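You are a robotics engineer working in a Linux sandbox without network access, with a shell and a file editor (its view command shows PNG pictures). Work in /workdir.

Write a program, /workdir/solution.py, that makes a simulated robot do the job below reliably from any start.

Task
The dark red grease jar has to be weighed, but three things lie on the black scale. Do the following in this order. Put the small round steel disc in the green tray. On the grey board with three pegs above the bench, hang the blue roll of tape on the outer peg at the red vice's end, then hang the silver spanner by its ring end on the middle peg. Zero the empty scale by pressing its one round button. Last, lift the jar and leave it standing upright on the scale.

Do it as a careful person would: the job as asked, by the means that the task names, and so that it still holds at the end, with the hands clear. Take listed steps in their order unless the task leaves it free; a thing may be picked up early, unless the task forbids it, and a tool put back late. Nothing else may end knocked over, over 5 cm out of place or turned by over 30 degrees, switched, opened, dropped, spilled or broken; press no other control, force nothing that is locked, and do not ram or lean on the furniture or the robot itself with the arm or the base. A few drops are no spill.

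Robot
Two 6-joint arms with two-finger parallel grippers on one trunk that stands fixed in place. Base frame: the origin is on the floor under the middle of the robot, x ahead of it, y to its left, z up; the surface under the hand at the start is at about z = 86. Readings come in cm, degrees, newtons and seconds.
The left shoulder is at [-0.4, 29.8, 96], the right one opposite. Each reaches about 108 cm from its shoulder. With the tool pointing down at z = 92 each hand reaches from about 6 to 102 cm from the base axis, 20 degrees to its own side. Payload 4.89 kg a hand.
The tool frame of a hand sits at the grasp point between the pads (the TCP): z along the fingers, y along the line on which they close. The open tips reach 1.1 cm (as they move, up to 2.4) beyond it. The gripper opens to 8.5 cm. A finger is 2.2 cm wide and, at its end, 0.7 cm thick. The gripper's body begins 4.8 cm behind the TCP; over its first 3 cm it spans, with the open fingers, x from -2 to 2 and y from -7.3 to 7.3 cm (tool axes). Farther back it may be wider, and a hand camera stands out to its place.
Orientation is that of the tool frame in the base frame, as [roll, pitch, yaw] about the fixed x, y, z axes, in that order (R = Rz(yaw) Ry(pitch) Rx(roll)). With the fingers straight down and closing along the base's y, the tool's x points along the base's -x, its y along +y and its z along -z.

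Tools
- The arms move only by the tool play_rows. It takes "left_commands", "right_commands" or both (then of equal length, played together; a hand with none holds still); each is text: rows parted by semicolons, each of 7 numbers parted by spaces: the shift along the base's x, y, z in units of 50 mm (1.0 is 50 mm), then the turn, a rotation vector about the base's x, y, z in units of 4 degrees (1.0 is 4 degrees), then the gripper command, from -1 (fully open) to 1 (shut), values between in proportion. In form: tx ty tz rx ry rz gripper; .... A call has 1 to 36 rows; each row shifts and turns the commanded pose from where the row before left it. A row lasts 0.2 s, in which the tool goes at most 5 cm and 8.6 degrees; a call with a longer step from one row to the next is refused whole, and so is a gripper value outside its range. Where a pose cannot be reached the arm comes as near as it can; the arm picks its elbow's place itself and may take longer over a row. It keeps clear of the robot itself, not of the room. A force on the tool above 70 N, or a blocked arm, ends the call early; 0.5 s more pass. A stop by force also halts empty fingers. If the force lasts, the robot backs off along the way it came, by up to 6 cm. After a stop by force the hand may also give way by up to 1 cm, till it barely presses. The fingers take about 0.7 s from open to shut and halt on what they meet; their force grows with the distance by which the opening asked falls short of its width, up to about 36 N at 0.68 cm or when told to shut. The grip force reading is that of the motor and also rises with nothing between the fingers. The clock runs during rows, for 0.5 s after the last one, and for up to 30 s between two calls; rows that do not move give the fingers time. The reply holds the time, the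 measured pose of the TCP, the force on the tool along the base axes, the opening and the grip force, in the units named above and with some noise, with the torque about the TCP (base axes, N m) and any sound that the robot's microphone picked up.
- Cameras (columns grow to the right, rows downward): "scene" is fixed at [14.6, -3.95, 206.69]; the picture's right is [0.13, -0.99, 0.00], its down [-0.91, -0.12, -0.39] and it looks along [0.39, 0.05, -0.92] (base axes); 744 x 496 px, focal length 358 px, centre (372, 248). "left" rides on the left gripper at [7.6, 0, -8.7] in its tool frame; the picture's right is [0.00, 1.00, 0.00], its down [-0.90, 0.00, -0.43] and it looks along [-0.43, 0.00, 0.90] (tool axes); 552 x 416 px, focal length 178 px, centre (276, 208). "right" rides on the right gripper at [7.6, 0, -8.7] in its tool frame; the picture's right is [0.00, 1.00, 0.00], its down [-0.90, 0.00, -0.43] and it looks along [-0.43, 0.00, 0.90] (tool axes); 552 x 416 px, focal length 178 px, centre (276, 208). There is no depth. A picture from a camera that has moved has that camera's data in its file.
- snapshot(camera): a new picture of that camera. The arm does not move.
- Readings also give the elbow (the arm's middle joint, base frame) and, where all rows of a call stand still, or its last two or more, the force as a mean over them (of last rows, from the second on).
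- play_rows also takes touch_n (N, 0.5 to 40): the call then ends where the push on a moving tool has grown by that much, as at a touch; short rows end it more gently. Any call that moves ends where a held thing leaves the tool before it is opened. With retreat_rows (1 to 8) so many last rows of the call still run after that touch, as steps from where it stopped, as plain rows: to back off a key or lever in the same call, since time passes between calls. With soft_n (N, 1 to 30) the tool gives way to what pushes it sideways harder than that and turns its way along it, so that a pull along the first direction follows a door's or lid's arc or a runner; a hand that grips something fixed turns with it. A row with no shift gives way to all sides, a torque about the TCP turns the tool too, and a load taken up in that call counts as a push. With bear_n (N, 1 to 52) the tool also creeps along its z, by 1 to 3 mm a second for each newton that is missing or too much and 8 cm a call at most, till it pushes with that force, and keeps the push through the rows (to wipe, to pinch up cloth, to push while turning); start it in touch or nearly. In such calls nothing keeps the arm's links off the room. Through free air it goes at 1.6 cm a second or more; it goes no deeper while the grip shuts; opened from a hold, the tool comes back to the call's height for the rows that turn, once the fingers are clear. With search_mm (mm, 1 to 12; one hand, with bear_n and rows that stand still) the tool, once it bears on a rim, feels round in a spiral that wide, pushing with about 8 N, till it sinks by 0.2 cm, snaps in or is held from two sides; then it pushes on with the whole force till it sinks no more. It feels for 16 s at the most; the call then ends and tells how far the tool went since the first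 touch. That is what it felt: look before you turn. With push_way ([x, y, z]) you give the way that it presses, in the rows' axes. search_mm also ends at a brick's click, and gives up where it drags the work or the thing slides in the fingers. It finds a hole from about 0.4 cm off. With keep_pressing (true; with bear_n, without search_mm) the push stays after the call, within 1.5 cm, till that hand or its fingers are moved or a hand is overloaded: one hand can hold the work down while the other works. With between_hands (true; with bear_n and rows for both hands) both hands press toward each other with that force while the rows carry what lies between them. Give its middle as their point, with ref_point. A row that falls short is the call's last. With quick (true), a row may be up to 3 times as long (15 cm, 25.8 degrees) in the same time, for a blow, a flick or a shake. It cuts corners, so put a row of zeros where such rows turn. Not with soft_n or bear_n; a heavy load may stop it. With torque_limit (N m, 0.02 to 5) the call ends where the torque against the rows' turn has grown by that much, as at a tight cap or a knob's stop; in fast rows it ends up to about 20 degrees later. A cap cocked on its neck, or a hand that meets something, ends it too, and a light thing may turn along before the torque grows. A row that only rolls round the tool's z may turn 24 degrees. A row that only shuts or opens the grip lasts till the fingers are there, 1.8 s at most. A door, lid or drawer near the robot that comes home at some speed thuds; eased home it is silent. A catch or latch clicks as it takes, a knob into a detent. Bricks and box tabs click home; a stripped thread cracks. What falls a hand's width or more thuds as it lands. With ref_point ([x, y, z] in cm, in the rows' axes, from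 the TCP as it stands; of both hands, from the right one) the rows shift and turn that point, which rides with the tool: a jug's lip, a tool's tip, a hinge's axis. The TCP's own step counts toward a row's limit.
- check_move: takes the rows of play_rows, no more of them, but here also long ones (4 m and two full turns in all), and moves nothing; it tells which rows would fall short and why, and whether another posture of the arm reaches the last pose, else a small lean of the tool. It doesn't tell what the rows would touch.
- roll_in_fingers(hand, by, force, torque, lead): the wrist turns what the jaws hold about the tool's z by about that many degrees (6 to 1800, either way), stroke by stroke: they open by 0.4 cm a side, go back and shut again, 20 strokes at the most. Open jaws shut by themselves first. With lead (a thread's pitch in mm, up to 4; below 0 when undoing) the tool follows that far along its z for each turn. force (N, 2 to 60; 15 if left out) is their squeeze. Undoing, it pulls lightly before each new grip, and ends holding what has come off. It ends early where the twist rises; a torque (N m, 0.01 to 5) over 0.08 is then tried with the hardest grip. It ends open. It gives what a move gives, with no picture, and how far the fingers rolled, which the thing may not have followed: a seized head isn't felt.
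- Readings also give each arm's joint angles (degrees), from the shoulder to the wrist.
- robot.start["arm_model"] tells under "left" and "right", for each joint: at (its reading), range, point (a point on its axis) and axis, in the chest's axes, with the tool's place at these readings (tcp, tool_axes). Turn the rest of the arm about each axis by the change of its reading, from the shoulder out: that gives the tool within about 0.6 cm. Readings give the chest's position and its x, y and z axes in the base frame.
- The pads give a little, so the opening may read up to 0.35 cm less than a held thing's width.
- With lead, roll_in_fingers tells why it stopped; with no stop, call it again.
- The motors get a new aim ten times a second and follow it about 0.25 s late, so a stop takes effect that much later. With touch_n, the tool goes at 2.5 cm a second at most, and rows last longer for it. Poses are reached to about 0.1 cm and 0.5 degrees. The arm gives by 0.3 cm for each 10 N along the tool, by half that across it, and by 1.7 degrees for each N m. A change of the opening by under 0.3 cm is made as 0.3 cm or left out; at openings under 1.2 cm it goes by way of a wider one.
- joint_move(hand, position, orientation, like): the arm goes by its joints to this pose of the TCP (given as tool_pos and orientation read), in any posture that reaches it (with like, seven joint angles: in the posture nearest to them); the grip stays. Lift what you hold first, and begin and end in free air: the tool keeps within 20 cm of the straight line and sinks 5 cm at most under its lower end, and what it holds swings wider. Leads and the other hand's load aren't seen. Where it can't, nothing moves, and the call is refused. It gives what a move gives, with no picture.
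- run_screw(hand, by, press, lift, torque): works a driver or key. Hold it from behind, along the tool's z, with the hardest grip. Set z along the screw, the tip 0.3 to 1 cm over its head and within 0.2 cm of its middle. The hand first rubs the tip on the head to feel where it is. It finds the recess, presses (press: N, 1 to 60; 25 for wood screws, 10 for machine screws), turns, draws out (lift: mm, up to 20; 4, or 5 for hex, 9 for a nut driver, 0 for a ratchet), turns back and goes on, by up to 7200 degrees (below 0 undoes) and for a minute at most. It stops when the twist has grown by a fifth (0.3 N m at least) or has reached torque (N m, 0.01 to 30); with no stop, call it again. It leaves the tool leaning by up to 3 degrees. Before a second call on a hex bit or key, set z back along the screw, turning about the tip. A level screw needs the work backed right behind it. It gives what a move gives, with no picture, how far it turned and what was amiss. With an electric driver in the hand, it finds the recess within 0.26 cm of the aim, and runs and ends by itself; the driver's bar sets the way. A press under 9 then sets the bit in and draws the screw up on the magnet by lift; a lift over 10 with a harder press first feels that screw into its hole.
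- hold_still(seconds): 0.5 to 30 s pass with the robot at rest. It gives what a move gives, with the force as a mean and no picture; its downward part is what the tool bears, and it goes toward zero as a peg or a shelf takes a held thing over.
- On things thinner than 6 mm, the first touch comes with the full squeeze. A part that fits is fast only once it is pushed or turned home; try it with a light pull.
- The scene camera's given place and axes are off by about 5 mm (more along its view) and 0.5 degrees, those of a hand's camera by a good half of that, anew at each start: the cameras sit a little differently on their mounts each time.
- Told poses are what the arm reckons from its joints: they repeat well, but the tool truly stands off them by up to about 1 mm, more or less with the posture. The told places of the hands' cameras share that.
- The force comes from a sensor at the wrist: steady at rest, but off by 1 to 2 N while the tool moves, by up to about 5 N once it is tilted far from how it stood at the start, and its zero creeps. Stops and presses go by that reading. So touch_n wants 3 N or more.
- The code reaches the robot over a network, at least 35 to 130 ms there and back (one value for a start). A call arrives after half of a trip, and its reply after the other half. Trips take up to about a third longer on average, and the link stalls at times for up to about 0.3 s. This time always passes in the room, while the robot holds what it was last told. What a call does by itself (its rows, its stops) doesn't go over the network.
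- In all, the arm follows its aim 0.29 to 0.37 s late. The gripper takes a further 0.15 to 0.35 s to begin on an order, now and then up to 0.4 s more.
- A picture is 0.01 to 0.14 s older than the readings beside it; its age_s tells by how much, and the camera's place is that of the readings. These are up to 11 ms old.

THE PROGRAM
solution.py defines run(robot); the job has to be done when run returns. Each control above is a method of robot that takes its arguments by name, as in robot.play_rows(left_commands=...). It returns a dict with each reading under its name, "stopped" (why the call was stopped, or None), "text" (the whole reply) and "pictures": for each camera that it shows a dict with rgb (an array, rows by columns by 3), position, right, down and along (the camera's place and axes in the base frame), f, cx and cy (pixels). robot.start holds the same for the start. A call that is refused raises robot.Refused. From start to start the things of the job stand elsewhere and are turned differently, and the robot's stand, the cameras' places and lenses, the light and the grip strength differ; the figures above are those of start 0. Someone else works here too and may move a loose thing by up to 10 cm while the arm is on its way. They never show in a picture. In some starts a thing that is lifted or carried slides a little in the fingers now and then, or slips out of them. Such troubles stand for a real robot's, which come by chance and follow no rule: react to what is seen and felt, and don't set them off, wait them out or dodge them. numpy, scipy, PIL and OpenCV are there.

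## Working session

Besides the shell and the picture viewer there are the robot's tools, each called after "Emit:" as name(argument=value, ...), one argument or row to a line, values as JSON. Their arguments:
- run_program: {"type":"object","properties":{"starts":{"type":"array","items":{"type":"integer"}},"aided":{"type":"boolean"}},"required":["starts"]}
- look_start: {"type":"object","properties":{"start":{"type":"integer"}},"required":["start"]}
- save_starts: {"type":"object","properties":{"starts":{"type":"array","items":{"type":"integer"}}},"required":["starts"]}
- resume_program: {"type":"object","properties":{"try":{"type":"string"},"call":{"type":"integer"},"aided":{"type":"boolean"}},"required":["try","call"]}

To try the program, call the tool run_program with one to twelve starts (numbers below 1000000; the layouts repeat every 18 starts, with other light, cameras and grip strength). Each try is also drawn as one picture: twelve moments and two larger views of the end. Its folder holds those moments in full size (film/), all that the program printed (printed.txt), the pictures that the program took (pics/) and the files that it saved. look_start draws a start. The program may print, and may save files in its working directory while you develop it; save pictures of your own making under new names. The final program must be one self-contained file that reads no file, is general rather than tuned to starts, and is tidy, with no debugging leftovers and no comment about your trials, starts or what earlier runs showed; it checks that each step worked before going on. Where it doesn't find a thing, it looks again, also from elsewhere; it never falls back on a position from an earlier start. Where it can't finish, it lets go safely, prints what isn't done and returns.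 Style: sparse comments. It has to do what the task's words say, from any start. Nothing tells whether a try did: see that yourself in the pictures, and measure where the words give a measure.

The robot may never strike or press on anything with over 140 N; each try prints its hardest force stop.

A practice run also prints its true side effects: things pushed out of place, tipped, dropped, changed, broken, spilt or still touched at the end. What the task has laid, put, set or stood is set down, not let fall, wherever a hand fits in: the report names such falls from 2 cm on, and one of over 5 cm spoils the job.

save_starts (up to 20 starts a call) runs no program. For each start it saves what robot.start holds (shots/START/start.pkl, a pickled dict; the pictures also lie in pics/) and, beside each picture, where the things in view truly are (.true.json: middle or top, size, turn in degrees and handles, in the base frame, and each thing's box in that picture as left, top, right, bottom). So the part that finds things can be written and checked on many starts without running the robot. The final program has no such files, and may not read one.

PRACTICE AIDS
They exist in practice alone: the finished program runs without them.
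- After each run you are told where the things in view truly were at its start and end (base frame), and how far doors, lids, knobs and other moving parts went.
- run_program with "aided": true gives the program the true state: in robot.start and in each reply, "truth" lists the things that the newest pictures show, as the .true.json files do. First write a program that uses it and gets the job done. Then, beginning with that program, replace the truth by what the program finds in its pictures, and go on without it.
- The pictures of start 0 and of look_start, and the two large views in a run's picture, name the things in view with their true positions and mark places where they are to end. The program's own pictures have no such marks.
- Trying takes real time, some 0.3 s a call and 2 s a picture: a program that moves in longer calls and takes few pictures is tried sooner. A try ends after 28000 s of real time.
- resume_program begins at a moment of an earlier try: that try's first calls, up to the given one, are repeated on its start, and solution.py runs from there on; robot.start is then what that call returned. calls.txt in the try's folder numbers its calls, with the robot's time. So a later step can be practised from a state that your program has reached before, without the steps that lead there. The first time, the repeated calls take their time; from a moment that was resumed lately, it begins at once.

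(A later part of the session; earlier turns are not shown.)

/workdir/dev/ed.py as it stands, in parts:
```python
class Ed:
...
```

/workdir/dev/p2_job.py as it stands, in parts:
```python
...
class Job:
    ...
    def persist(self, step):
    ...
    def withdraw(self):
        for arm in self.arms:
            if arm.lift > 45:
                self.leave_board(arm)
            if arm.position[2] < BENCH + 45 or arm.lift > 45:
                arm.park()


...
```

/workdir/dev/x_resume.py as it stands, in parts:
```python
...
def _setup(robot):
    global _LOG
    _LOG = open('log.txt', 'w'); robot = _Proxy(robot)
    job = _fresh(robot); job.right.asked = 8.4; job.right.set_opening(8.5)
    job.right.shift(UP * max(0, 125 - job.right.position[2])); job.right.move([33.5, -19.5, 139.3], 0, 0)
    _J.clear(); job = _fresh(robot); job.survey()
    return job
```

```bash
cd /workdir; sed -n 480,720p dev/p2_job.py; cat dev/build.sh; cat dev/x_resume.py; cat dev/x_a.py; cat dev/p3_log.py
```

```text
            place, spin = ledge[0], self.ring_spin(arm, ledge[1])
            return (sum(self.crowding(arm, xyz(place + out * turn(ledge[1]), BENCH + height), spin, 0, 3.2, columns)
                        for out, height in ((0, PAN_HEIGHT), (DEEP_GRIP.offset, 0.5)))
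                    + 0.1 * abs(place - self.where[SPANNER].place) + 0.01 * abs(spin - arm.spin) + abs(wrap(ledge[1] + 180 - spin)))

        place, yaw = min(ledges, key=cost)
        on_pan = self.where[SPANNER].base > BENCH
        arm.shift((0.4 if on_pan else 3) * UP, step=1)
        self.travel(arm, xyz(place, BENCH + PAN_HEIGHT + (0.4 if on_pan else 1.8)), self.ring_spin(arm, yaw), 0,
                    tips(SPANNER.grip.width), (SCALE,) * on_pan)
        self.set_down(arm, place, BENCH + PAN_HEIGHT)
        self.grasp(arm, SPANNER, DEEP_GRIP, self.stances(arm, SPANNER))

    def recover(self, setback):
        """Leaves the hands empty and free."""
        for arm in self.arms:
            if arm.load and not isinstance(setback, Slip):
                with contextlib.suppress(Setback):
                    self.put_back(arm)
            if arm.load:
                self.where[arm.load] = Spot(0, flat(arm.point(tips(0))), 0, BENCH)
                arm.set_opening(arm.grip.opening)
            if arm.lift < 45 and arm.position[2] < BENCH + 25:
                arm.shift(5 * UP, step=1.5)

    def persist(self, step):
        for self.setbacks in range(TRIES):
            try:
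                return step()
            except Setback as setback:
                print(f'Trying again: {setback}.')
                self.recover(setback)
        raise Failure(f'it went wrong {TRIES} times')

    # ------------------------------------------------------------ the steps

    def store_disc(self):
        arm, floor = self.right, BENCH + TRAY_FLOOR
        if self.where[SCALE].score < SCALE.score or not self.setbacks:
            self.find(arm, SCALE)
        if self.setbacks > 3 and self.disc_in_tray(arm):
            return
        self.pick(arm, DISC)
        arm.shift(3 * UP, step=1)
        for _ in range(3):
            place = xyz(self.where[TRAY].place, floor)
            self.travel(arm, place + 9 * UP, *self.stance(arm, place, DISC.grip.opening, STANCES, (DISC,)), tips(DISC.grip.width))
            tray = self.still_there(TRAY, arm.view(), 2.0)
            if tray:
                break
            self.find(arm, TRAY)
        else:
            raise Setback('the tray does not stay in place')
        self.note(TRAY, tray)
        self.set_down(arm, tray.place, floor)
        view = arm.view()
        if not (self.still_there(TRAY, view, 1.5) and self.still_there(DISC, view, 1.5)) and not self.disc_in_tray(arm):
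            raise Setback('the disc is not in the tray')

    def disc_in_tray(self, arm):
        self.find(arm, TRAY)
        self.find(arm, DISC)
        return inside(self.where[TRAY], TRAY_SIZE, self.where[DISC].place, -1)

    def hang(self, thing):
        arm, peg, way = self.right, self.pegs[thing], HANGING[thing]
        self.pick(arm, thing)
        if thing is SPANNER:
            self.take_spanner_deep(arm)
        arm.shift(3 * UP, step=1)
        hold = Hold(0, tips(arm.grip.width) + [way.hoop.lever, 0, arm.grip.height - thing.height / 2], 0)
        sweep = [(*arm.position, spin, arm.lift) for spin in np.linspace(arm.spin, BOARD_SPIN, 25)]
        rise = self.rise_needed(arm, sweep, np.zeros(3), ())
        if rise > 0.3:
            arm.shift(rise * UP, step=2.5)
        arm.roll(BOARD_SPIN)
        arm.shift(UP * max(0, BENCH + 27 - arm.position[2]), step=3.5)
        self.leave_board(arm)
        try:
            for _ in range(4):
                hold = self.aim(arm, way, peg, hold)
                if self.thread(arm, way, peg, hold):
                    break
            else:
                raise Setback(f'the {thing.name} would not go on its peg')
        except Slip as slip:
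            if arm.point(hold.middle)[0] < peg[0] - 1:
                raise
            print(f'At the peg {slip}.')
        arm.set_opening(way.release)
        arm.shift([-10, 0, -2 * (thing is SPANNER)], step=2)
        self.where[thing] = Spot(0, flat(peg) - 6, 0, BENCH)
        if not any(self.hangs(arm, thing, side) for side in (0, 5, -5)):
            raise Setback(f'the {thing.name} does not hang on its peg')
        del self.where[thing]

    def in_hand(self, arm):
        return arm.view().within(arm.position, arm.axes)

    def carry_hoop(self, arm, hold, pose, **options):
        """Takes the hoop to a pose, with the hand raised further where the arm would fall short."""
        for lift in np.arange(min(pose[3] - hold.pivot, 86), 86.1):
            axes = tool_axes(BOARD_SPIN, lift)
            if arm.spare_reach(pose[:3] - axes @ hold.middle, axes) > 0.25:
                break
        return arm.move(pose[:3], BOARD_SPIN, lift, hold.middle, **options)

    def aim(self, arm, way, peg, hold):
        """Measures the hoop against the bare board, then again right before the peg's tip."""
        start = np.r_[peg, 0] + way.route[0]
        self.carry_hoop(arm, hold, start + [-1.5, -4, 0, 0], step=3.2)
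        hold = track_hoop(self.in_hand(arm), way.hoop, hold, 20, 1.2)
        for _ in range(4):
            if hold.score < 0.42 or abs(hold.pivot) > 26:
                raise Setback('it sits badly in the fingers')
            self.carry_hoop(arm, hold, start, step=1.5)
            last, hold = hold, track_hoop(self.in_hand(arm), way.hoop, hold, 8, 0.6)
            if hold.score >= 0.42 and abs(flat(hold.middle - last.middle)) < 0.2:
                return hold
        raise Setback('it keeps sliding in the fingers')

    def thread(self, arm, way, peg, hold):
        """Follows the peg, yielding to what pushes sideways, and lets it take the weight; or backs out again."""
        def seated():
            return fit_hoop(self.in_hand(arm), way.hoop, hold.middle, hold.pivot, 0.3).score > 0.33

        route = np.r_[peg, 0] + way.route
        poses = np.vstack([np.linspace(a, b, 2 + int(np.linalg.norm((b - a)[:3]) / 0.7))[1:] for a, b in zip(route, route[1:])])
        self.carry_hoop(arm, hold, route[0])
        free, give, passed = arm.force, np.zeros(4), [route[0]]
        for pose in poses:
            passed.append(pose + give)
            stopped = self.carry_hoop(arm, hold, passed[-1], step=0.2, touch=12)
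            push = arm.force - free
            if stopped or push[0] < -7:
                break
            if np.hypot(*push[1:]) > 2.5:
                give[1:3] += np.clip(0.025 * push[1:], -0.2, 0.2)
        else:
            if seated() and arm.lower(*way.sink, step=0.08):
                return True
        for pose in passed[::-1]:
            self.carry_hoop(arm, hold, pose, step=0.4, touch=15)
        return False

    def hangs(self, arm, thing, side):
        peg, way = self.pegs[thing], HANGING[thing]
        if side:
            arm.move(peg + [-11, side, -5], BOARD_SPIN, 80)
        view = arm.view().within(peg + [0, 0, PEG_BEND[2]], BOARD_AXES)
        return any(match([view], way.shape, -way.below, 2.5, -depth, 0.12, way.yaws).score > way.score for depth in (4.5, 3, 6))

    def shows_zero(self, view):
        width = text_width(view, self.where[SCALE])
        return width is not None and width < 3.4

    def zero_scale(self):
        arm, top = self.right, BENCH + PAN_HEIGHT
        view = self.find(arm, SCALE)
        self.glance(view, self.scene())
        scale = self.where[SCALE]
        if not self.shows_zero(view):
            for thing in (DISC, TAPE, SPANNER, JAR):
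                seen = self.spot(thing, view, scale.place, 13)
                if seen.score >= thing.score and seen.base > BENCH:
                    raise Failure(f'the {thing.name} is on the scale')
        place = scale.place + BUTTON_AT * turn(scale.yaw)
        arm.set_opening(0)
        self.travel(arm, xyz(place, top + 6), *self.stance(arm, xyz(place, top + 0.4), 0, STANCES), tips(0))
        button = match([arm.view()], BUTTON_SHAPE, place, 1.6, top, 0.08, (scale.yaw,))
        if button.score < 0.55:
            raise Setback('the button is not where it should be')
        arm.clicked = False
        for force in (6, 12, 20, 32)[min(self.setbacks, 2):]:
            if (arm.move(xyz(button.place, top + 1.0), at=tips(0), step=0.4, touch=6)
                    or not arm.lower(0.6, 2.8, force=force, step=0.08)):
                raise Setback('the button was not felt')
            arm.shift((5 if arm.clicked else 1.5) * UP, step=1)
            if arm.clicked:
                break
        arm.rest(2.5)
        if not self.shows_zero(arm.view()):
            raise Setback('the scale does not show zero')

    def weigh_jar(self):
        def spare(arm):
            return min(arm.spare_reach(xyz(self.where[thing].place, BENCH + 24), tool_axes(0, 0)) for thing in (JAR, SCALE))

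        self.glance(self.scene())
        arm, other = self.right, self.left
        if spare(self.right) < min(4, spare(self.left)):
            arm, other = other, arm
        if other.position[2] < BENCH + 45:
            other.park()
        self.pick(arm, JAR)
        arm.shift(3.6 * UP, step=1)
        seen = self.spot(SCALE, arm.view(), self.where[SCALE].place, 12, [self.where[SCALE].yaw + 5 * k for k in range(-6, 7)])
        if seen.score >= SCALE.score and abs(seen.place - self.where[SCALE].place) > 1.5:
            self.note(SCALE, seen)
        scale, top = self.where[SCALE], BENCH + PAN_HEIGHT
        place = scale.place + PAN_MIDDLE * turn(scale.yaw)
        stance = self.stance(arm, xyz(place, top + JAR.grip.height), JAR.grip.width, [(arm.spin, 0), (0, 0)], (JAR, SCALE))
        self.travel(arm, xyz(place, top + JAR.grip.height + 1.8), *stance, tips(JAR.grip.width))
        self.set_down(arm, place, top)
        view = self.find(arm, JAR)
        if abs(self.where[JAR].place - place) > 2.5 or self.shows_zero(view):
            raise Setback('the jar does not stand on the pan')

    def withdraw(self):
        for arm in self.arms:
            if arm.lift > 45:
                self.leave_board(arm)
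            if arm.position[2] < BENCH + 45 or arm.lift > 45:
                arm.park()


def run(robot):
    job = Job(robot)
    steps = [('put the disc in the tray', job.store_disc),
             ('hang the tape on the outer peg', lambda: job.hang(TAPE)),
             ('hang the spanner on the middle peg', lambda: job.hang(SPANNER)),
             ('zero the scale', job.zero_scale),
             ('stand the jar on the scale', job.weigh_jar)]
    try:
        job.survey()
        while steps:
            job.persist(steps[0][1])
            del steps[0]
    except (Failure, Setback, robot.Refused) as error:
        print(f'Giving up: {error}. Not done: {"; ".join(name for name, _ in steps)}.')
        with contextlib.suppress(Setback, robot.Refused):
            job.recover(error)
    with contextlib.suppress(Setback, robot.Refused):
        job.withdraw()
    if not steps:
        print('Done.')
cd /workdir/dev; cat p1_vision.py p2_job.py $@ > ../solution.py; python -m py_compile ../solution.py


def _fresh(robot):
    r = dict(robot._r.hold_still(seconds=0.5))
    r['pictures'] = {c: robot._r.snapshot(camera=c)['pictures'][c] for c in ('scene', 'left', 'right')}
    robot.start = r
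    return Job(robot)
def _setup(robot):
    global _LOG
    _LOG = open('log.txt', 'w'); robot = _Proxy(robot)
    job = _fresh(robot); job.right.asked = 8.4; job.right.set_opening(8.5)
    job.right.shift(UP * max(0, 125 - job.right.position[2])); job.right.move([33.5, -19.5, 139.3], 0, 0)
    _J.clear(); job = _fresh(robot); job.survey()
    return job
def run(robot):
    job = _setup(robot); arm = job.right
    job.find(arm, SCALE); scale = job.where[SCALE]; top = 87.8
    place = scale.place + BUTTON_AT * turn(scale.yaw); arm.set_opening(0)
    job.travel(arm, xyz(place, top + 6), 0, 0, tips(0))
    b = match([arm.view()], BUTTON_SHAPE, place, 1.6, top, 0.08, (scale.yaw,))
    arm.move(xyz(b.place, top + 0.45), at=tips(0), step=0.4, touch=6)
    for k in range(12):
        r = robot.play_rows(right_commands=f'0 0 {-0.035 / 5} 0 0 0 1;0 0 0 0 0 0 1')
        s = robot.snapshot(camera='right'); t = [t for t in s['truth'] if 'button' in t['name']]
        print(k, r['right_tool_pos'][2], r['right_ft_force'][2], r['text'].partition('heard:')[2][:7], text_width(arm.view(s['pictures']['right']), scale), {a: b for a, b in t[0].items() if 'sli' in a or 'pos' in a} if t else None)
    arm.shift(5 * UP); arm.rest(1); print(text_width(arm.view(), scale))


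import pickle as _pickle, inspect as _inspect, time as _time
_LOG = None; _N = [0, 0.0]
def _f(v):
    if isinstance(v, Thing): return v.name
    if isinstance(v, Arm): return v.side
    if isinstance(v, View): return 'V'
    if isinstance(v, (complex, np.complexfloating)): return '(%.2f %.2f)' % (v.real, v.imag)
    if isinstance(v, (float, np.floating)): return '%.2f' % v
    if isinstance(v, np.ndarray) and v.size > 9: return 'arr'
    if isinstance(v, (tuple, list, np.ndarray)): return '[' + ' '.join(_f(x) for x in v) + ']' if len(v) < 10 else 'seq'
    return str(v)[:60]
def _log(*a): print('%3d %5.1f' % tuple(_N), *a, file=_LOG, flush=True)
def _wrap(owner, name, show=(), state=False):
    fn = owner[name] if isinstance(owner, dict) else getattr(owner, name)
    def w(*a, **k):
        try: r = fn(*a, **k)
        except Exception as e:
            _log(name, 'RAISED', repr(e)[:150]); raise
        extra = 'pos %s sp %.0f li %.0f F %s op %.2f' % (_f(a[0].position), a[0].spin, a[0].lift, np.round(a[0].force, 1), a[0].opening) if state else ''
        _log(name, *[_f(a[i]) for i in show if i < len(a)], *(['t%g' % k['touch']] if k.get('touch') else []), '->', _f(r), extra); return r
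    if isinstance(owner, dict): owner[name] = w
    else: setattr(owner, name, w)
_wrap(Arm, 'move', (1,), True); _wrap(Arm, 'set_opening', (1,), True); _wrap(Arm, 'lower', (1, 2))
for _n, _s in (('spot', (1,)), ('still_there', (1,)), ('stance', (2,)), ('measure_peg', ()), ('thread', ()), ('hangs', (2,)), ('grasp', (1, 2)), ('note', (1, 2))): _wrap(Job, _n, _s)
for _n in ('find_pegs', 'track_hoop', 'text_width'): _wrap(globals(), _n)
_fit_hoop = fit_hoop
def fit_hoop(v, h, s, p, spread):
    r = _fit_hoop(v, h, s, p, spread)
    if spread < .35: _log('seated', _f(r))
    return r
_fit_outline = fit_outline
def fit_outline(v, o, s, spread):
    r = _fit_outline(v, o, s, spread)
    if o is peg_outline: _log('peg', _f(r))
    return r
_match = match
def match(views, shape, *a, **k):
    r = _match(views, shape, *a, **k)
    if shape is BUTTON_SHAPE or shape is BELLY_SHAPE or a[2] < 0 or a[1] > 40: _log('match', _f(r))
    return r
class _Proxy:
    def __init__(s, r): s._r = r; s.start = r.start; s.Refused = r.Refused; s.pic = 0
    def __getattr__(s, name):
        def call(**k):
            o = getattr(s._r, name)(**k); _N[0] += 1; _N[1] = o.get('time_s', _N[1])
            if name == 'snapshot': s.pic += 1; _log('PIC', s.pic, k['camera'])
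            notes = [l for l in o['text'].split('\n') if l.startswith('heard') or 'short' in l or 'limit' in l]
            if notes or (o.get('stopped') and 'as much as' not in o['stopped']): _log('TEXT', str(o.get('stopped'))[:120], str(notes)[:200])
            if 'truth' in o and 'right_tool_pos' in o and _J and _J[0].right.load:
                ld = _J[0].right.load; R = Rotation.from_euler('xyz', o['right_orientation'], degrees=True).as_matrix()
                for t in o['truth']:
                    if t['name'].endswith(ld.name): _log('HELD', ld.name, _f((np.array(t.get('centre', t.get('middle'))) - o['right_tool_pos']) @ R), 'op', o['right_opening'])
            return o
        return call
_J = []; _init = Job.__init__
def _init2(self, r): _init(self, r); _J.append(self)
Job.__init__ = _init2
_run = run
def run(robot):
    global _LOG
    _LOG = open('log.txt', 'w'); t = _time.process_time()
    _run(_Proxy(robot)); print('sim %.0f s, cpu %.0f s' % (_N[1], _time.process_time() - t))
```

View /workdir/runs/018_start41/pics/080_right.png

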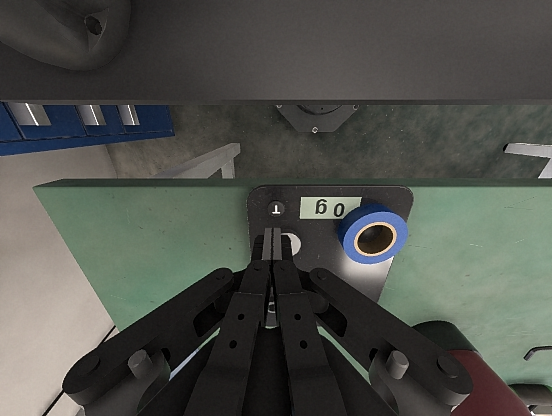

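```bash
cd /workdir/dev; cat ed.py; python - <<'E'
from ed import Ed
with Ed('p2_job.py') as rep:
    rep("for force in (6, 12, 20, 32)[min(self.setbacks, 2):]:", "for force in (10, 16, 22, 32)[min(self.setbacks, 2):]:")
E
cat > x_a.py <<'E'
def run(robot):
    job = _setup(robot); job.persist(job.weigh_jar); job.withdraw()
E
cd ..; sh dev/build.sh p3_log.py x_resume.py x_a.py; grep -n -i "jar\|RAISED" runs/015_start44/log.txt | tail -40
```

```text
class Ed:
    def __init__(s,p): s.p='/workdir/dev/'+p; s.s=open(s.p).read()
    def __call__(s,a,b):
        assert s.s.count(a)==1,(s.s.count(a),a); s.s=s.s.replace(a,b)
    def __enter__(s): return s
    def __exit__(s,t,*a):
        if t is None: open(s.p,'w').write(s.s)
441:230 329.1 still_there jar -> [0.50 (55.05 4.11) 0 86.00] 
442:230 329.1 note jar [0.50 (55.05 4.11) 0 86.00] -> None 
444:231 331.9 grasp RAISED Setback('the hand met something over the jar')
447:233 333.4 spot jar -> [0.49 (57.65 2.58) 0 86.00] 
452:236 336.4 spot jar -> [0.70 (54.20 4.41) 0 86.00] 
453:236 336.4 note jar [0.70 (54.20 4.41) 0 86.00] -> None 
455:237 336.4 spot jar -> [0.70 (54.23 4.42) 0 86.00] 
456:237 336.4 spot jar -> [0.32 (55.62 2.92) 0 86.00] 
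464:240 339.4 still_there jar -> [0.54 (54.79 4.31) 0 86.00] 
465:240 339.4 note jar [0.54 (54.79 4.31) 0 86.00] -> None 
468:242 342.6 still_there jar -> [0.50 (55.00 4.13) 0 86.00] 
469:242 342.6 note jar [0.50 (55.00 4.13) 0 86.00] -> None 
473:245 349.5 grasp RAISED Setback('the fingers missed the jar')
476:247 351.0 spot jar -> [0.49 (55.19 6.39) 0 86.00] 
481:250 354.0 spot jar -> [0.76 (54.30 5.32) 0 86.00] 
482:250 354.0 note jar [0.76 (54.30 5.32) 0 86.00] -> None 
484:251 354.0 spot jar -> [0.75 (54.31 5.33) 0 86.00] 
485:251 354.0 spot jar -> [0.31 (57.97 3.70) 0 86.00] 
493:254 357.1 still_there jar -> [0.58 (54.80 5.14) 0 86.00] 
494:254 357.1 note jar [0.58 (54.80 5.14) 0 86.00] -> None 
497:256 360.4 still_there jar -> [0.55 (54.99 5.09) 0 86.00] 
498:256 360.4 note jar [0.55 (54.99 5.09) 0 86.00] -> None 
502:259 367.3 grasp RAISED Setback('the fingers missed the jar')
505:261 368.8 spot jar -> [0.50 (55.23 6.82) 0 86.00] 
510:264 371.8 spot jar -> [0.76 (54.30 5.75) 0 86.00] 
511:264 371.8 note jar [0.76 (54.30 5.75) 0 86.00] -> None 
513:265 371.8 spot jar -> [0.76 (54.29 5.74) 0 86.00] 
514:265 371.8 spot jar -> [0.33 (57.90 4.29) 0 86.00] 
522:268 374.9 still_there jar -> [0.59 (54.75 5.68) 0 86.00] 
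523:268 374.9 note jar [0.59 (54.75 5.68) 0 86.00] -> None 
526:270 378.0 still_there jar -> [0.55 (54.92 5.61) 0 86.00] 
527:270 378.0 note jar [0.55 (54.92 5.61) 0 86.00] -> None 
530:272 382.8 grasp right jar -> None 
531:273 384.2 HELD jar [-0.03 0.03 8.20] op 4.0
533:274 385.3 HELD jar [-0.03 0.12 8.19] op 4.0
537:276 387.8 HELD jar [-0.01 0.07 8.28] op 4.0
539:277 388.7 HELD jar [0.00 0.08 8.19] op 4.0
541:278 393.5 HELD jar [-0.03 0.07 8.23] op 4.0
549:283 398.5 spot jar -> [0.78 (59.52 -9.83) 0 87.80] 
550:283 398.5 note jar [0.78 (59.52 -9.83) 0 87.80] -> None 
```

Emit:
resume_program(
  try="015_start44",
  call=206,
  aided=true,
)

```text
start 44: the program crashed; ended at 334 s after 23 calls; force stops 0; side effects: grease jar was let fall 2 cm into its place; picture: runs/019_start44/film.png
truly, at the start (base frame, cm): steel setting disc middle [54.9, -14.1, 88.3], turned -12.0 degrees; green pass tray middle [92.5, -11.8, 87.5], turned -110.0 degrees; insulating tape middle [52.5, -4.3, 88.7], turned -16.0 degrees; right peg top [98.0, -12.0, 132.3], turned -90.0 degrees; spanner middle [64.1, -10.0, 88.2], turned -90.0 degrees; middle peg top [98.0, 4.0, 132.3], turned -90.0 degrees; parts scale tare button middle [49.2, -15.5, 87.9], slid to -0.0 (shut 0.0, open 0.2); grease jar middle [51.1, 15.2, 93.5], turned -14.0 degrees; parts scale pan top [59.6, -10.0, 87.8], turned -90.0 degrees
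truly, at the end (base frame, cm): steel setting disc middle [92.1, -11.9, 86.9], turned -15.0 degrees; green pass tray middle [92.5, -11.8, 87.5], turned -110.0 degrees; insulating tape middle [97.4, -12.1, 130.6], turned 92.0 degrees; right peg top [98.0, -12.0, 132.3], turned -90.0 degrees; spanner middle [96.3, 3.8, 124.1], turned -126.0 degrees; middle peg top [98.0, 4.0, 132.3], turned -90.0 degrees; parts scale tare button middle [49.2, -15.5, 87.9], slid to -0.0 (shut 0.0, open 0.2); grease jar middle [54.6, 2.4, 94.5], turned -34.0 degrees; parts scale pan top [59.6, -10.0, 87.8], turned -90.0 degrees
truly, parts that move: parts scale tare button slides from 0 (shut) to 2 (open) mm: -0 at the start, -0 to 1.8 on the way, -0 at the end; gauge plunger slides from 0 (shut) to 40 (open) mm: -0 at the start, -0 to -0 on the way, -0 at the end; hand valve lever turns from -20 (shut) to 20 (open) degrees: -20 at the start, -20 to -20 on the way, -20 at the end; throttle knob turns from -90 (shut) to 90 (open) degrees: 90 at the start, 90 to 90 on the way, 90 at the end; test cylinder rod slides from 0 (shut) to 60 (open) mm: 0 at the start, 0 to 0 on the way, 0 at the end; vice jaw slides from 0 (shut) to 80 (open) mm: -0 at the start, -0 to -0 on the way, -0 at the end; vice screw bar turns from 0 (shut) to 200 (open) degrees: -0 at the start, -0 to -0 on the way, -0 at the end
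Traceback (most recent call last):
  File "solution.py", line 1166, in run
    job = _setup(robot); job.persist(job.weigh_jar); job.withdraw()
  File "solution.py", line 1163, in _setup
    _J.clear(); job = _fresh(robot); job.survey()
                                     ~~~~~~~~~~^^
  File "solution.py", line 614, in survey
    raise Failure('the three pegs were not found')
<run_path>.Failure: the three pegs were not found
```

```bash
cd /workdir; grep -n "for force in" dev/p2_job.py; cat > dev/x_a.py <<'E'
def run(robot):
    global find_pegs
    find_pegs = lambda views: (1, np.array([[90., -12, 133], [90, 4, 133], [90, 20, 133]]))
    Job.measure_peg = lambda self, guess: guess
    job = _setup(robot); job.persist(job.weigh_jar); job.withdraw()
E
sh dev/build.sh p3_log.py x_resume.py x_a.py; grep -n "peg" runs/015_start44/log.txt | head; grep -n find_pegs runs/019_start44/log.txt
```

```text
653:        for force in (10, 16, 22, 32)[min(self.setbacks, 2):]:
10:  6  12.8 find_pegs -> [0.63 [[94.40 -12.80 132.40] [94.40 3.60 132.40] [94.40 20.00 132.40]]] 
15: 12  19.2 peg [0.57 [93.76 3.74 132.76]]
16: 12  19.2 peg [0.57 [93.73 3.73 132.77]]
17: 12  19.2 measure_peg -> [93.73 3.73 132.77] 
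22: 18  24.9 peg [0.56 [93.64 -12.30 132.79]]
23: 18  24.9 peg [0.56 [93.68 -12.28 132.77]]
24: 18  24.9 measure_peg -> [93.68 -12.28 132.77] 
13:  9 323.9 find_pegs -> [0.39 [[94.00 -12.80 132.80] [94.00 3.60 132.80] [94.00 20.00 132.80]]] 
16: 11 326.4 find_pegs -> [0.37 [[89.60 3.20 123.60] [89.60 24.00 123.60] [89.60 44.80 123.60]]] 
19: 13 330.3 find_pegs -> [0.32 [[86.80 -12.40 133.20] [86.80 3.60 133.20] [86.80 19.60 133.20]]] 
22: 15 333.9 find_pegs -> [0.38 [[90.00 2.80 127.20] [90.00 13.60 127.20] [90.00 24.40 127.20]]] 
```

Emit:
resume_program(
  try="015_start44",
  call=206,
  aided=true,
)

```text
start 44: the program ran to its end; ended at 382 s after 48 calls; force stops 0; side effects: none; picture: runs/020_start44/film.png
truly, at the start (base frame, cm): steel setting disc middle [54.9, -14.1, 88.3], turned -12.0 degrees; green pass tray middle [92.5, -11.8, 87.5], turned -110.0 degrees; insulating tape middle [52.5, -4.3, 88.7], turned -16.0 degrees; right peg top [98.0, -12.0, 132.3], turned -90.0 degrees; spanner middle [64.1, -10.0, 88.2], turned -90.0 degrees; middle peg top [98.0, 4.0, 132.3], turned -90.0 degrees; parts scale tare button middle [49.2, -15.5, 87.9], slid to -0.0 (shut 0.0, open 0.2); grease jar middle [51.1, 15.2, 93.5], turned -14.0 degrees; parts scale pan top [59.6, -10.0, 87.8], turned -90.0 degrees
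truly, at the end (base frame, cm): steel setting disc middle [92.1, -11.9, 86.9], turned -15.0 degrees; green pass tray middle [92.5, -11.8, 87.5], turned -110.0 degrees; insulating tape middle [97.4, -12.1, 130.6], turned 92.0 degrees; right peg top [98.0, -12.0, 132.3], turned -90.0 degrees; spanner middle [96.3, 3.8, 124.1], turned -126.0 degrees; middle peg top [98.0, 4.0, 132.3], turned -90.0 degrees; parts scale tare button middle [49.2, -15.5, 87.9], slid to -0.0 (shut 0.0, open 0.2); grease jar middle [60.0, -9.4, 95.3], turned 52.0 degrees
truly, parts that move: parts scale tare button slides from 0 (shut) to 2 (open) mm: -0 at the start, -0 to -0 on the way, -0 at the end; gauge plunger slides from 0 (shut) to 40 (open) mm: -0 at the start, -0 to -0 on the way, -0 at the end; throttle knob turns from -90 (shut) to 90 (open) degrees: 90 at the start, 90 to 90 on the way, 90 at the end; vice jaw slides from 0 (shut) to 80 (open) mm: -0 at the start, -0 to -0 on the way, -0 at the end; hand valve lever turns from -20 (shut) to 20 (open) degrees: -20 at the start, -20 to -20 on the way, -20 at the end; test cylinder rod slides from 0 (shut) to 60 (open) mm: 0 at the start, 0 to 0 on the way, 0 at the end
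```

```bash
cd /workdir; tail -45 runs/020_start44/log.txt; cat runs/020_start44/printed.txt
```

```text
 18 339.3 spot jar -> [0.68 (54.75 4.29) 0 86.00] 
 18 339.3 spot jar -> [0.44 (58.01 2.35) 0 86.00] 
 18 339.3 spot tray -> [0.41 (91.93 -11.31) 158.09 86.00] 
 18 339.3 spot tray -> [0.67 (93.41 -10.80) 70.58 86.00] 
 18 339.3 match [0.74 (54.79 3.34) 0 86.00]
 18 339.3 stance [54.74 4.32 100.48] -> [-86.79 0] 
 19 341.0 set_opening 7.00 -> None pos [61.99 4.12 114.28] sp 0 li -0 F [ 0.2 -0.2  0.4] op 7.04
 20 344.3 move [54.74 4.32 112.07] -> False pos [54.69 4.33 114.23] sp -87 li 0 F [ 0.6 -0.1 -0.1] op 7.04
 21 345.6 move [54.74 4.32 105.50] -> False pos [54.74 4.34 107.70] sp -87 li 0 F [-0.5  0.  -0.1] op 7.04
 22 345.6 PIC 8 right
 22 345.6 still_there jar -> [0.61 (54.78 3.15) 0 86.00] 
 22 345.6 note jar [0.61 (54.78 3.15) 0 86.00] -> None 
 23 348.8 move [54.74 4.32 102.00] t6 -> False pos [54.73 4.32 104.31] sp -87 li 0 F [-0.1 -0.4 -0.2] op 7.04
 24 348.8 PIC 9 right
 24 348.8 still_there jar -> [0.63 (54.81 2.99) 0 86.00] 
 24 348.8 note jar [0.63 (54.81 2.99) 0 86.00] -> None 
 25 350.8 move [54.74 4.32 100.48] t6 -> False pos [54.72 4.32 102.63] sp -87 li 0 F [-0.2  0.2  0.2] op 7.04
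 26 352.9 set_opening 0 -> None pos [54.74 4.35 102.65] sp -87 li -0 F [-0.4 -0.1  0.2] op 4.00
 26 352.9 grasp right jar -> None 
 27 354.4 HELD jar [-0.29 -0.04 8.33] op 4.0
 27 354.4 move [54.74 4.35 106.25] -> False pos [54.74 4.29 106.23] sp -87 li -0 F [-0.1  0.1 -8.6] op 4.00
 28 354.4 PIC 10 right
 28 354.4 spot scale -> [0.27 (58.22 0.01) -4.33 86.00] 
 28 354.4 stance [59.71 -9.53 101.30] -> [0 0] 
 29 356.6 HELD jar [-0.21 -0.07 8.41] op 4.0
 29 356.6 move [54.74 4.29 116.78] -> False pos [54.77 4.31 119.01] sp -87 li -0 F [-0.3  0.6 -8.1] op 4.00
 30 360.8 HELD jar [-0.28 0.04 8.37] op 4.0
 30 360.8 move [59.71 -9.53 116.78] -> False pos [59.68 -9.41 118.97] sp 0 li 0 F [-0.4  0.2 -7.9] op 4.00
 31 367.1 HELD jar [-0.35 0.10 8.31] op 4.0
 31 367.1 move [59.71 -9.53 103.10] -> False pos [59.69 -9.39 105.21] sp 0 li 0 F [-0.3 -0.5 -7.5] op 4.00
 32 367.9 HELD jar [-0.30 0.13 8.40] op 4.0
 32 367.9 move [59.71 -9.53 103.00] t8 -> False pos [59.67 -9.47 105.30] sp 0 li 0 F [ 0.3  0.2 -7.5] op 4.00
 33 372.5 HELD jar [-0.33 0.11 8.38] op 4.0
 33 372.5 move [59.67 -9.47 102.60] t5 -> True pos [59.64 -9.51 103.68] sp 0 li 0 F [-0.2  0.1 -5.1] op 4.00
 33 372.5 lower -0.10 2.70 -> True 
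 34 373.8 set_opening 6.70 -> None pos [59.64 -9.51 103.68] sp 0 li 0 F [ 0.5 -0.3  0.2] op 6.76
 35 375.1 move [59.64 -9.51 109.18] -> False pos [59.65 -9.51 109.20] sp 0 li 0 F [ 0.6  0.  -0.5] op 6.76
 36 376.4 move [51.95 -9.47 86.00] -> False pos [59.48 -9.43 114.30] sp 0 li 0 F [ 0.  -0.6 -0.4] op 6.76
 37 377.5 move [59.71 -9.53 86.00] -> False pos [67.28 -9.56 114.27] sp 0 li 0 F [-0.4 -0.1  0.5] op 6.76
 38 377.5 PIC 11 right
 38 377.5 spot jar -> [0.76 (60.10 -9.40) 0 87.80] 
 38 377.5 note jar [0.76 (60.10 -9.40) 0 87.80] -> None 
 38 377.5 text_width -> 4.95 
 39 378.5 move [67.28 -9.56 118.00] -> False pos [67.29 -9.59 117.97] sp 0 li 0 F [-0.5  0.  -0.8] op 6.76
 40 382.2 move [30.00 -42.00 135.00] -> False pos [30.01 -42.01 135.10] sp 0 li 0 F [ 0.1  0.3 -0.4] op 6.76
```

View /workdir/runs/020_start44/film.png

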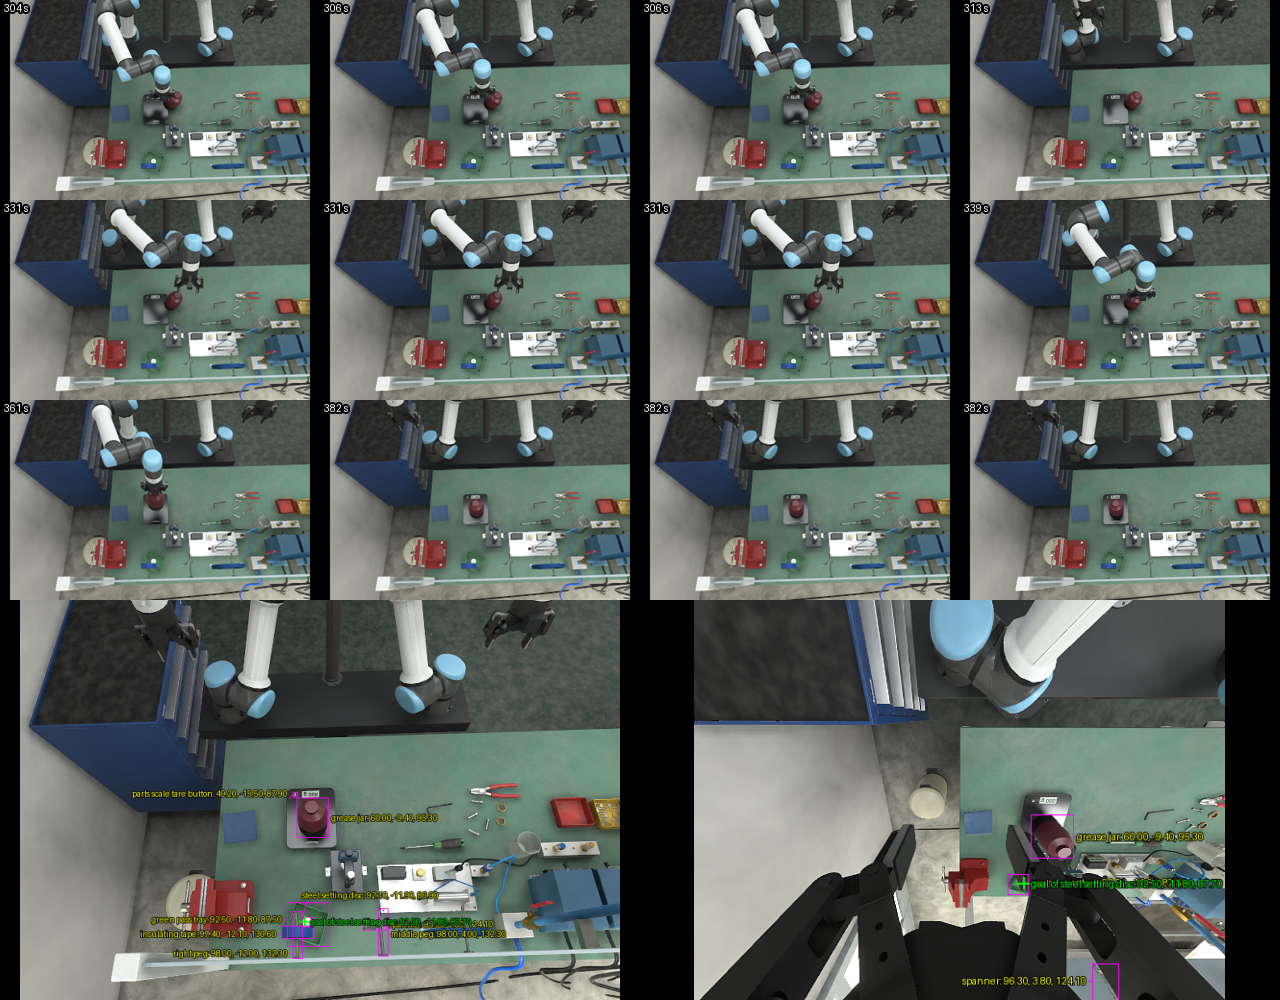

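```bash
cd /workdir; sh dev/build.sh p3_log.py; tail -3 solution.py; cat dev/ev.py
```

```text
    global _LOG
    _LOG = open('log.txt', 'w'); t = _time.process_time()
    _run(_Proxy(robot)); print('sim %.0f s, cpu %.0f s' % (_N[1], _time.process_time() - t))
"""events of runs: python dev/ev.py 009"""
import sys,glob,re
for d in sorted(glob.glob(f'/workdir/runs/{sys.argv[1]}_start*')):
    L=open(d+'/log.txt').read().split('\n'); print('==',d.split('/')[-1])
    lastpos=''
    for i,l in enumerate(L):
        m=re.search(r'pos \[.*?\] sp \S+ li \S+',l)
        if 'RAISED' in l and (i==0 or 'RAISED' not in L[i-1]):
            nxt=next((re.search(r'pos \[.*?\]',x).group(0) for x in L[i:] if re.search(r'pos \[.*?\]',x)),'')
            print('  ',l[:100],'| from',lastpos,'| to',nxt)
        elif ('TEXT' in l and 'click' not in l and 'left the tool' not in l) or ('still_there' in l and 'None' in l) or re.search(r'(thread|hangs \w+|lower.*) -> False',l):
            print('  ',re.sub(r'; the commanded.*\[',' [',l)[:170])
        if m: lastpos=m.group(0)
```

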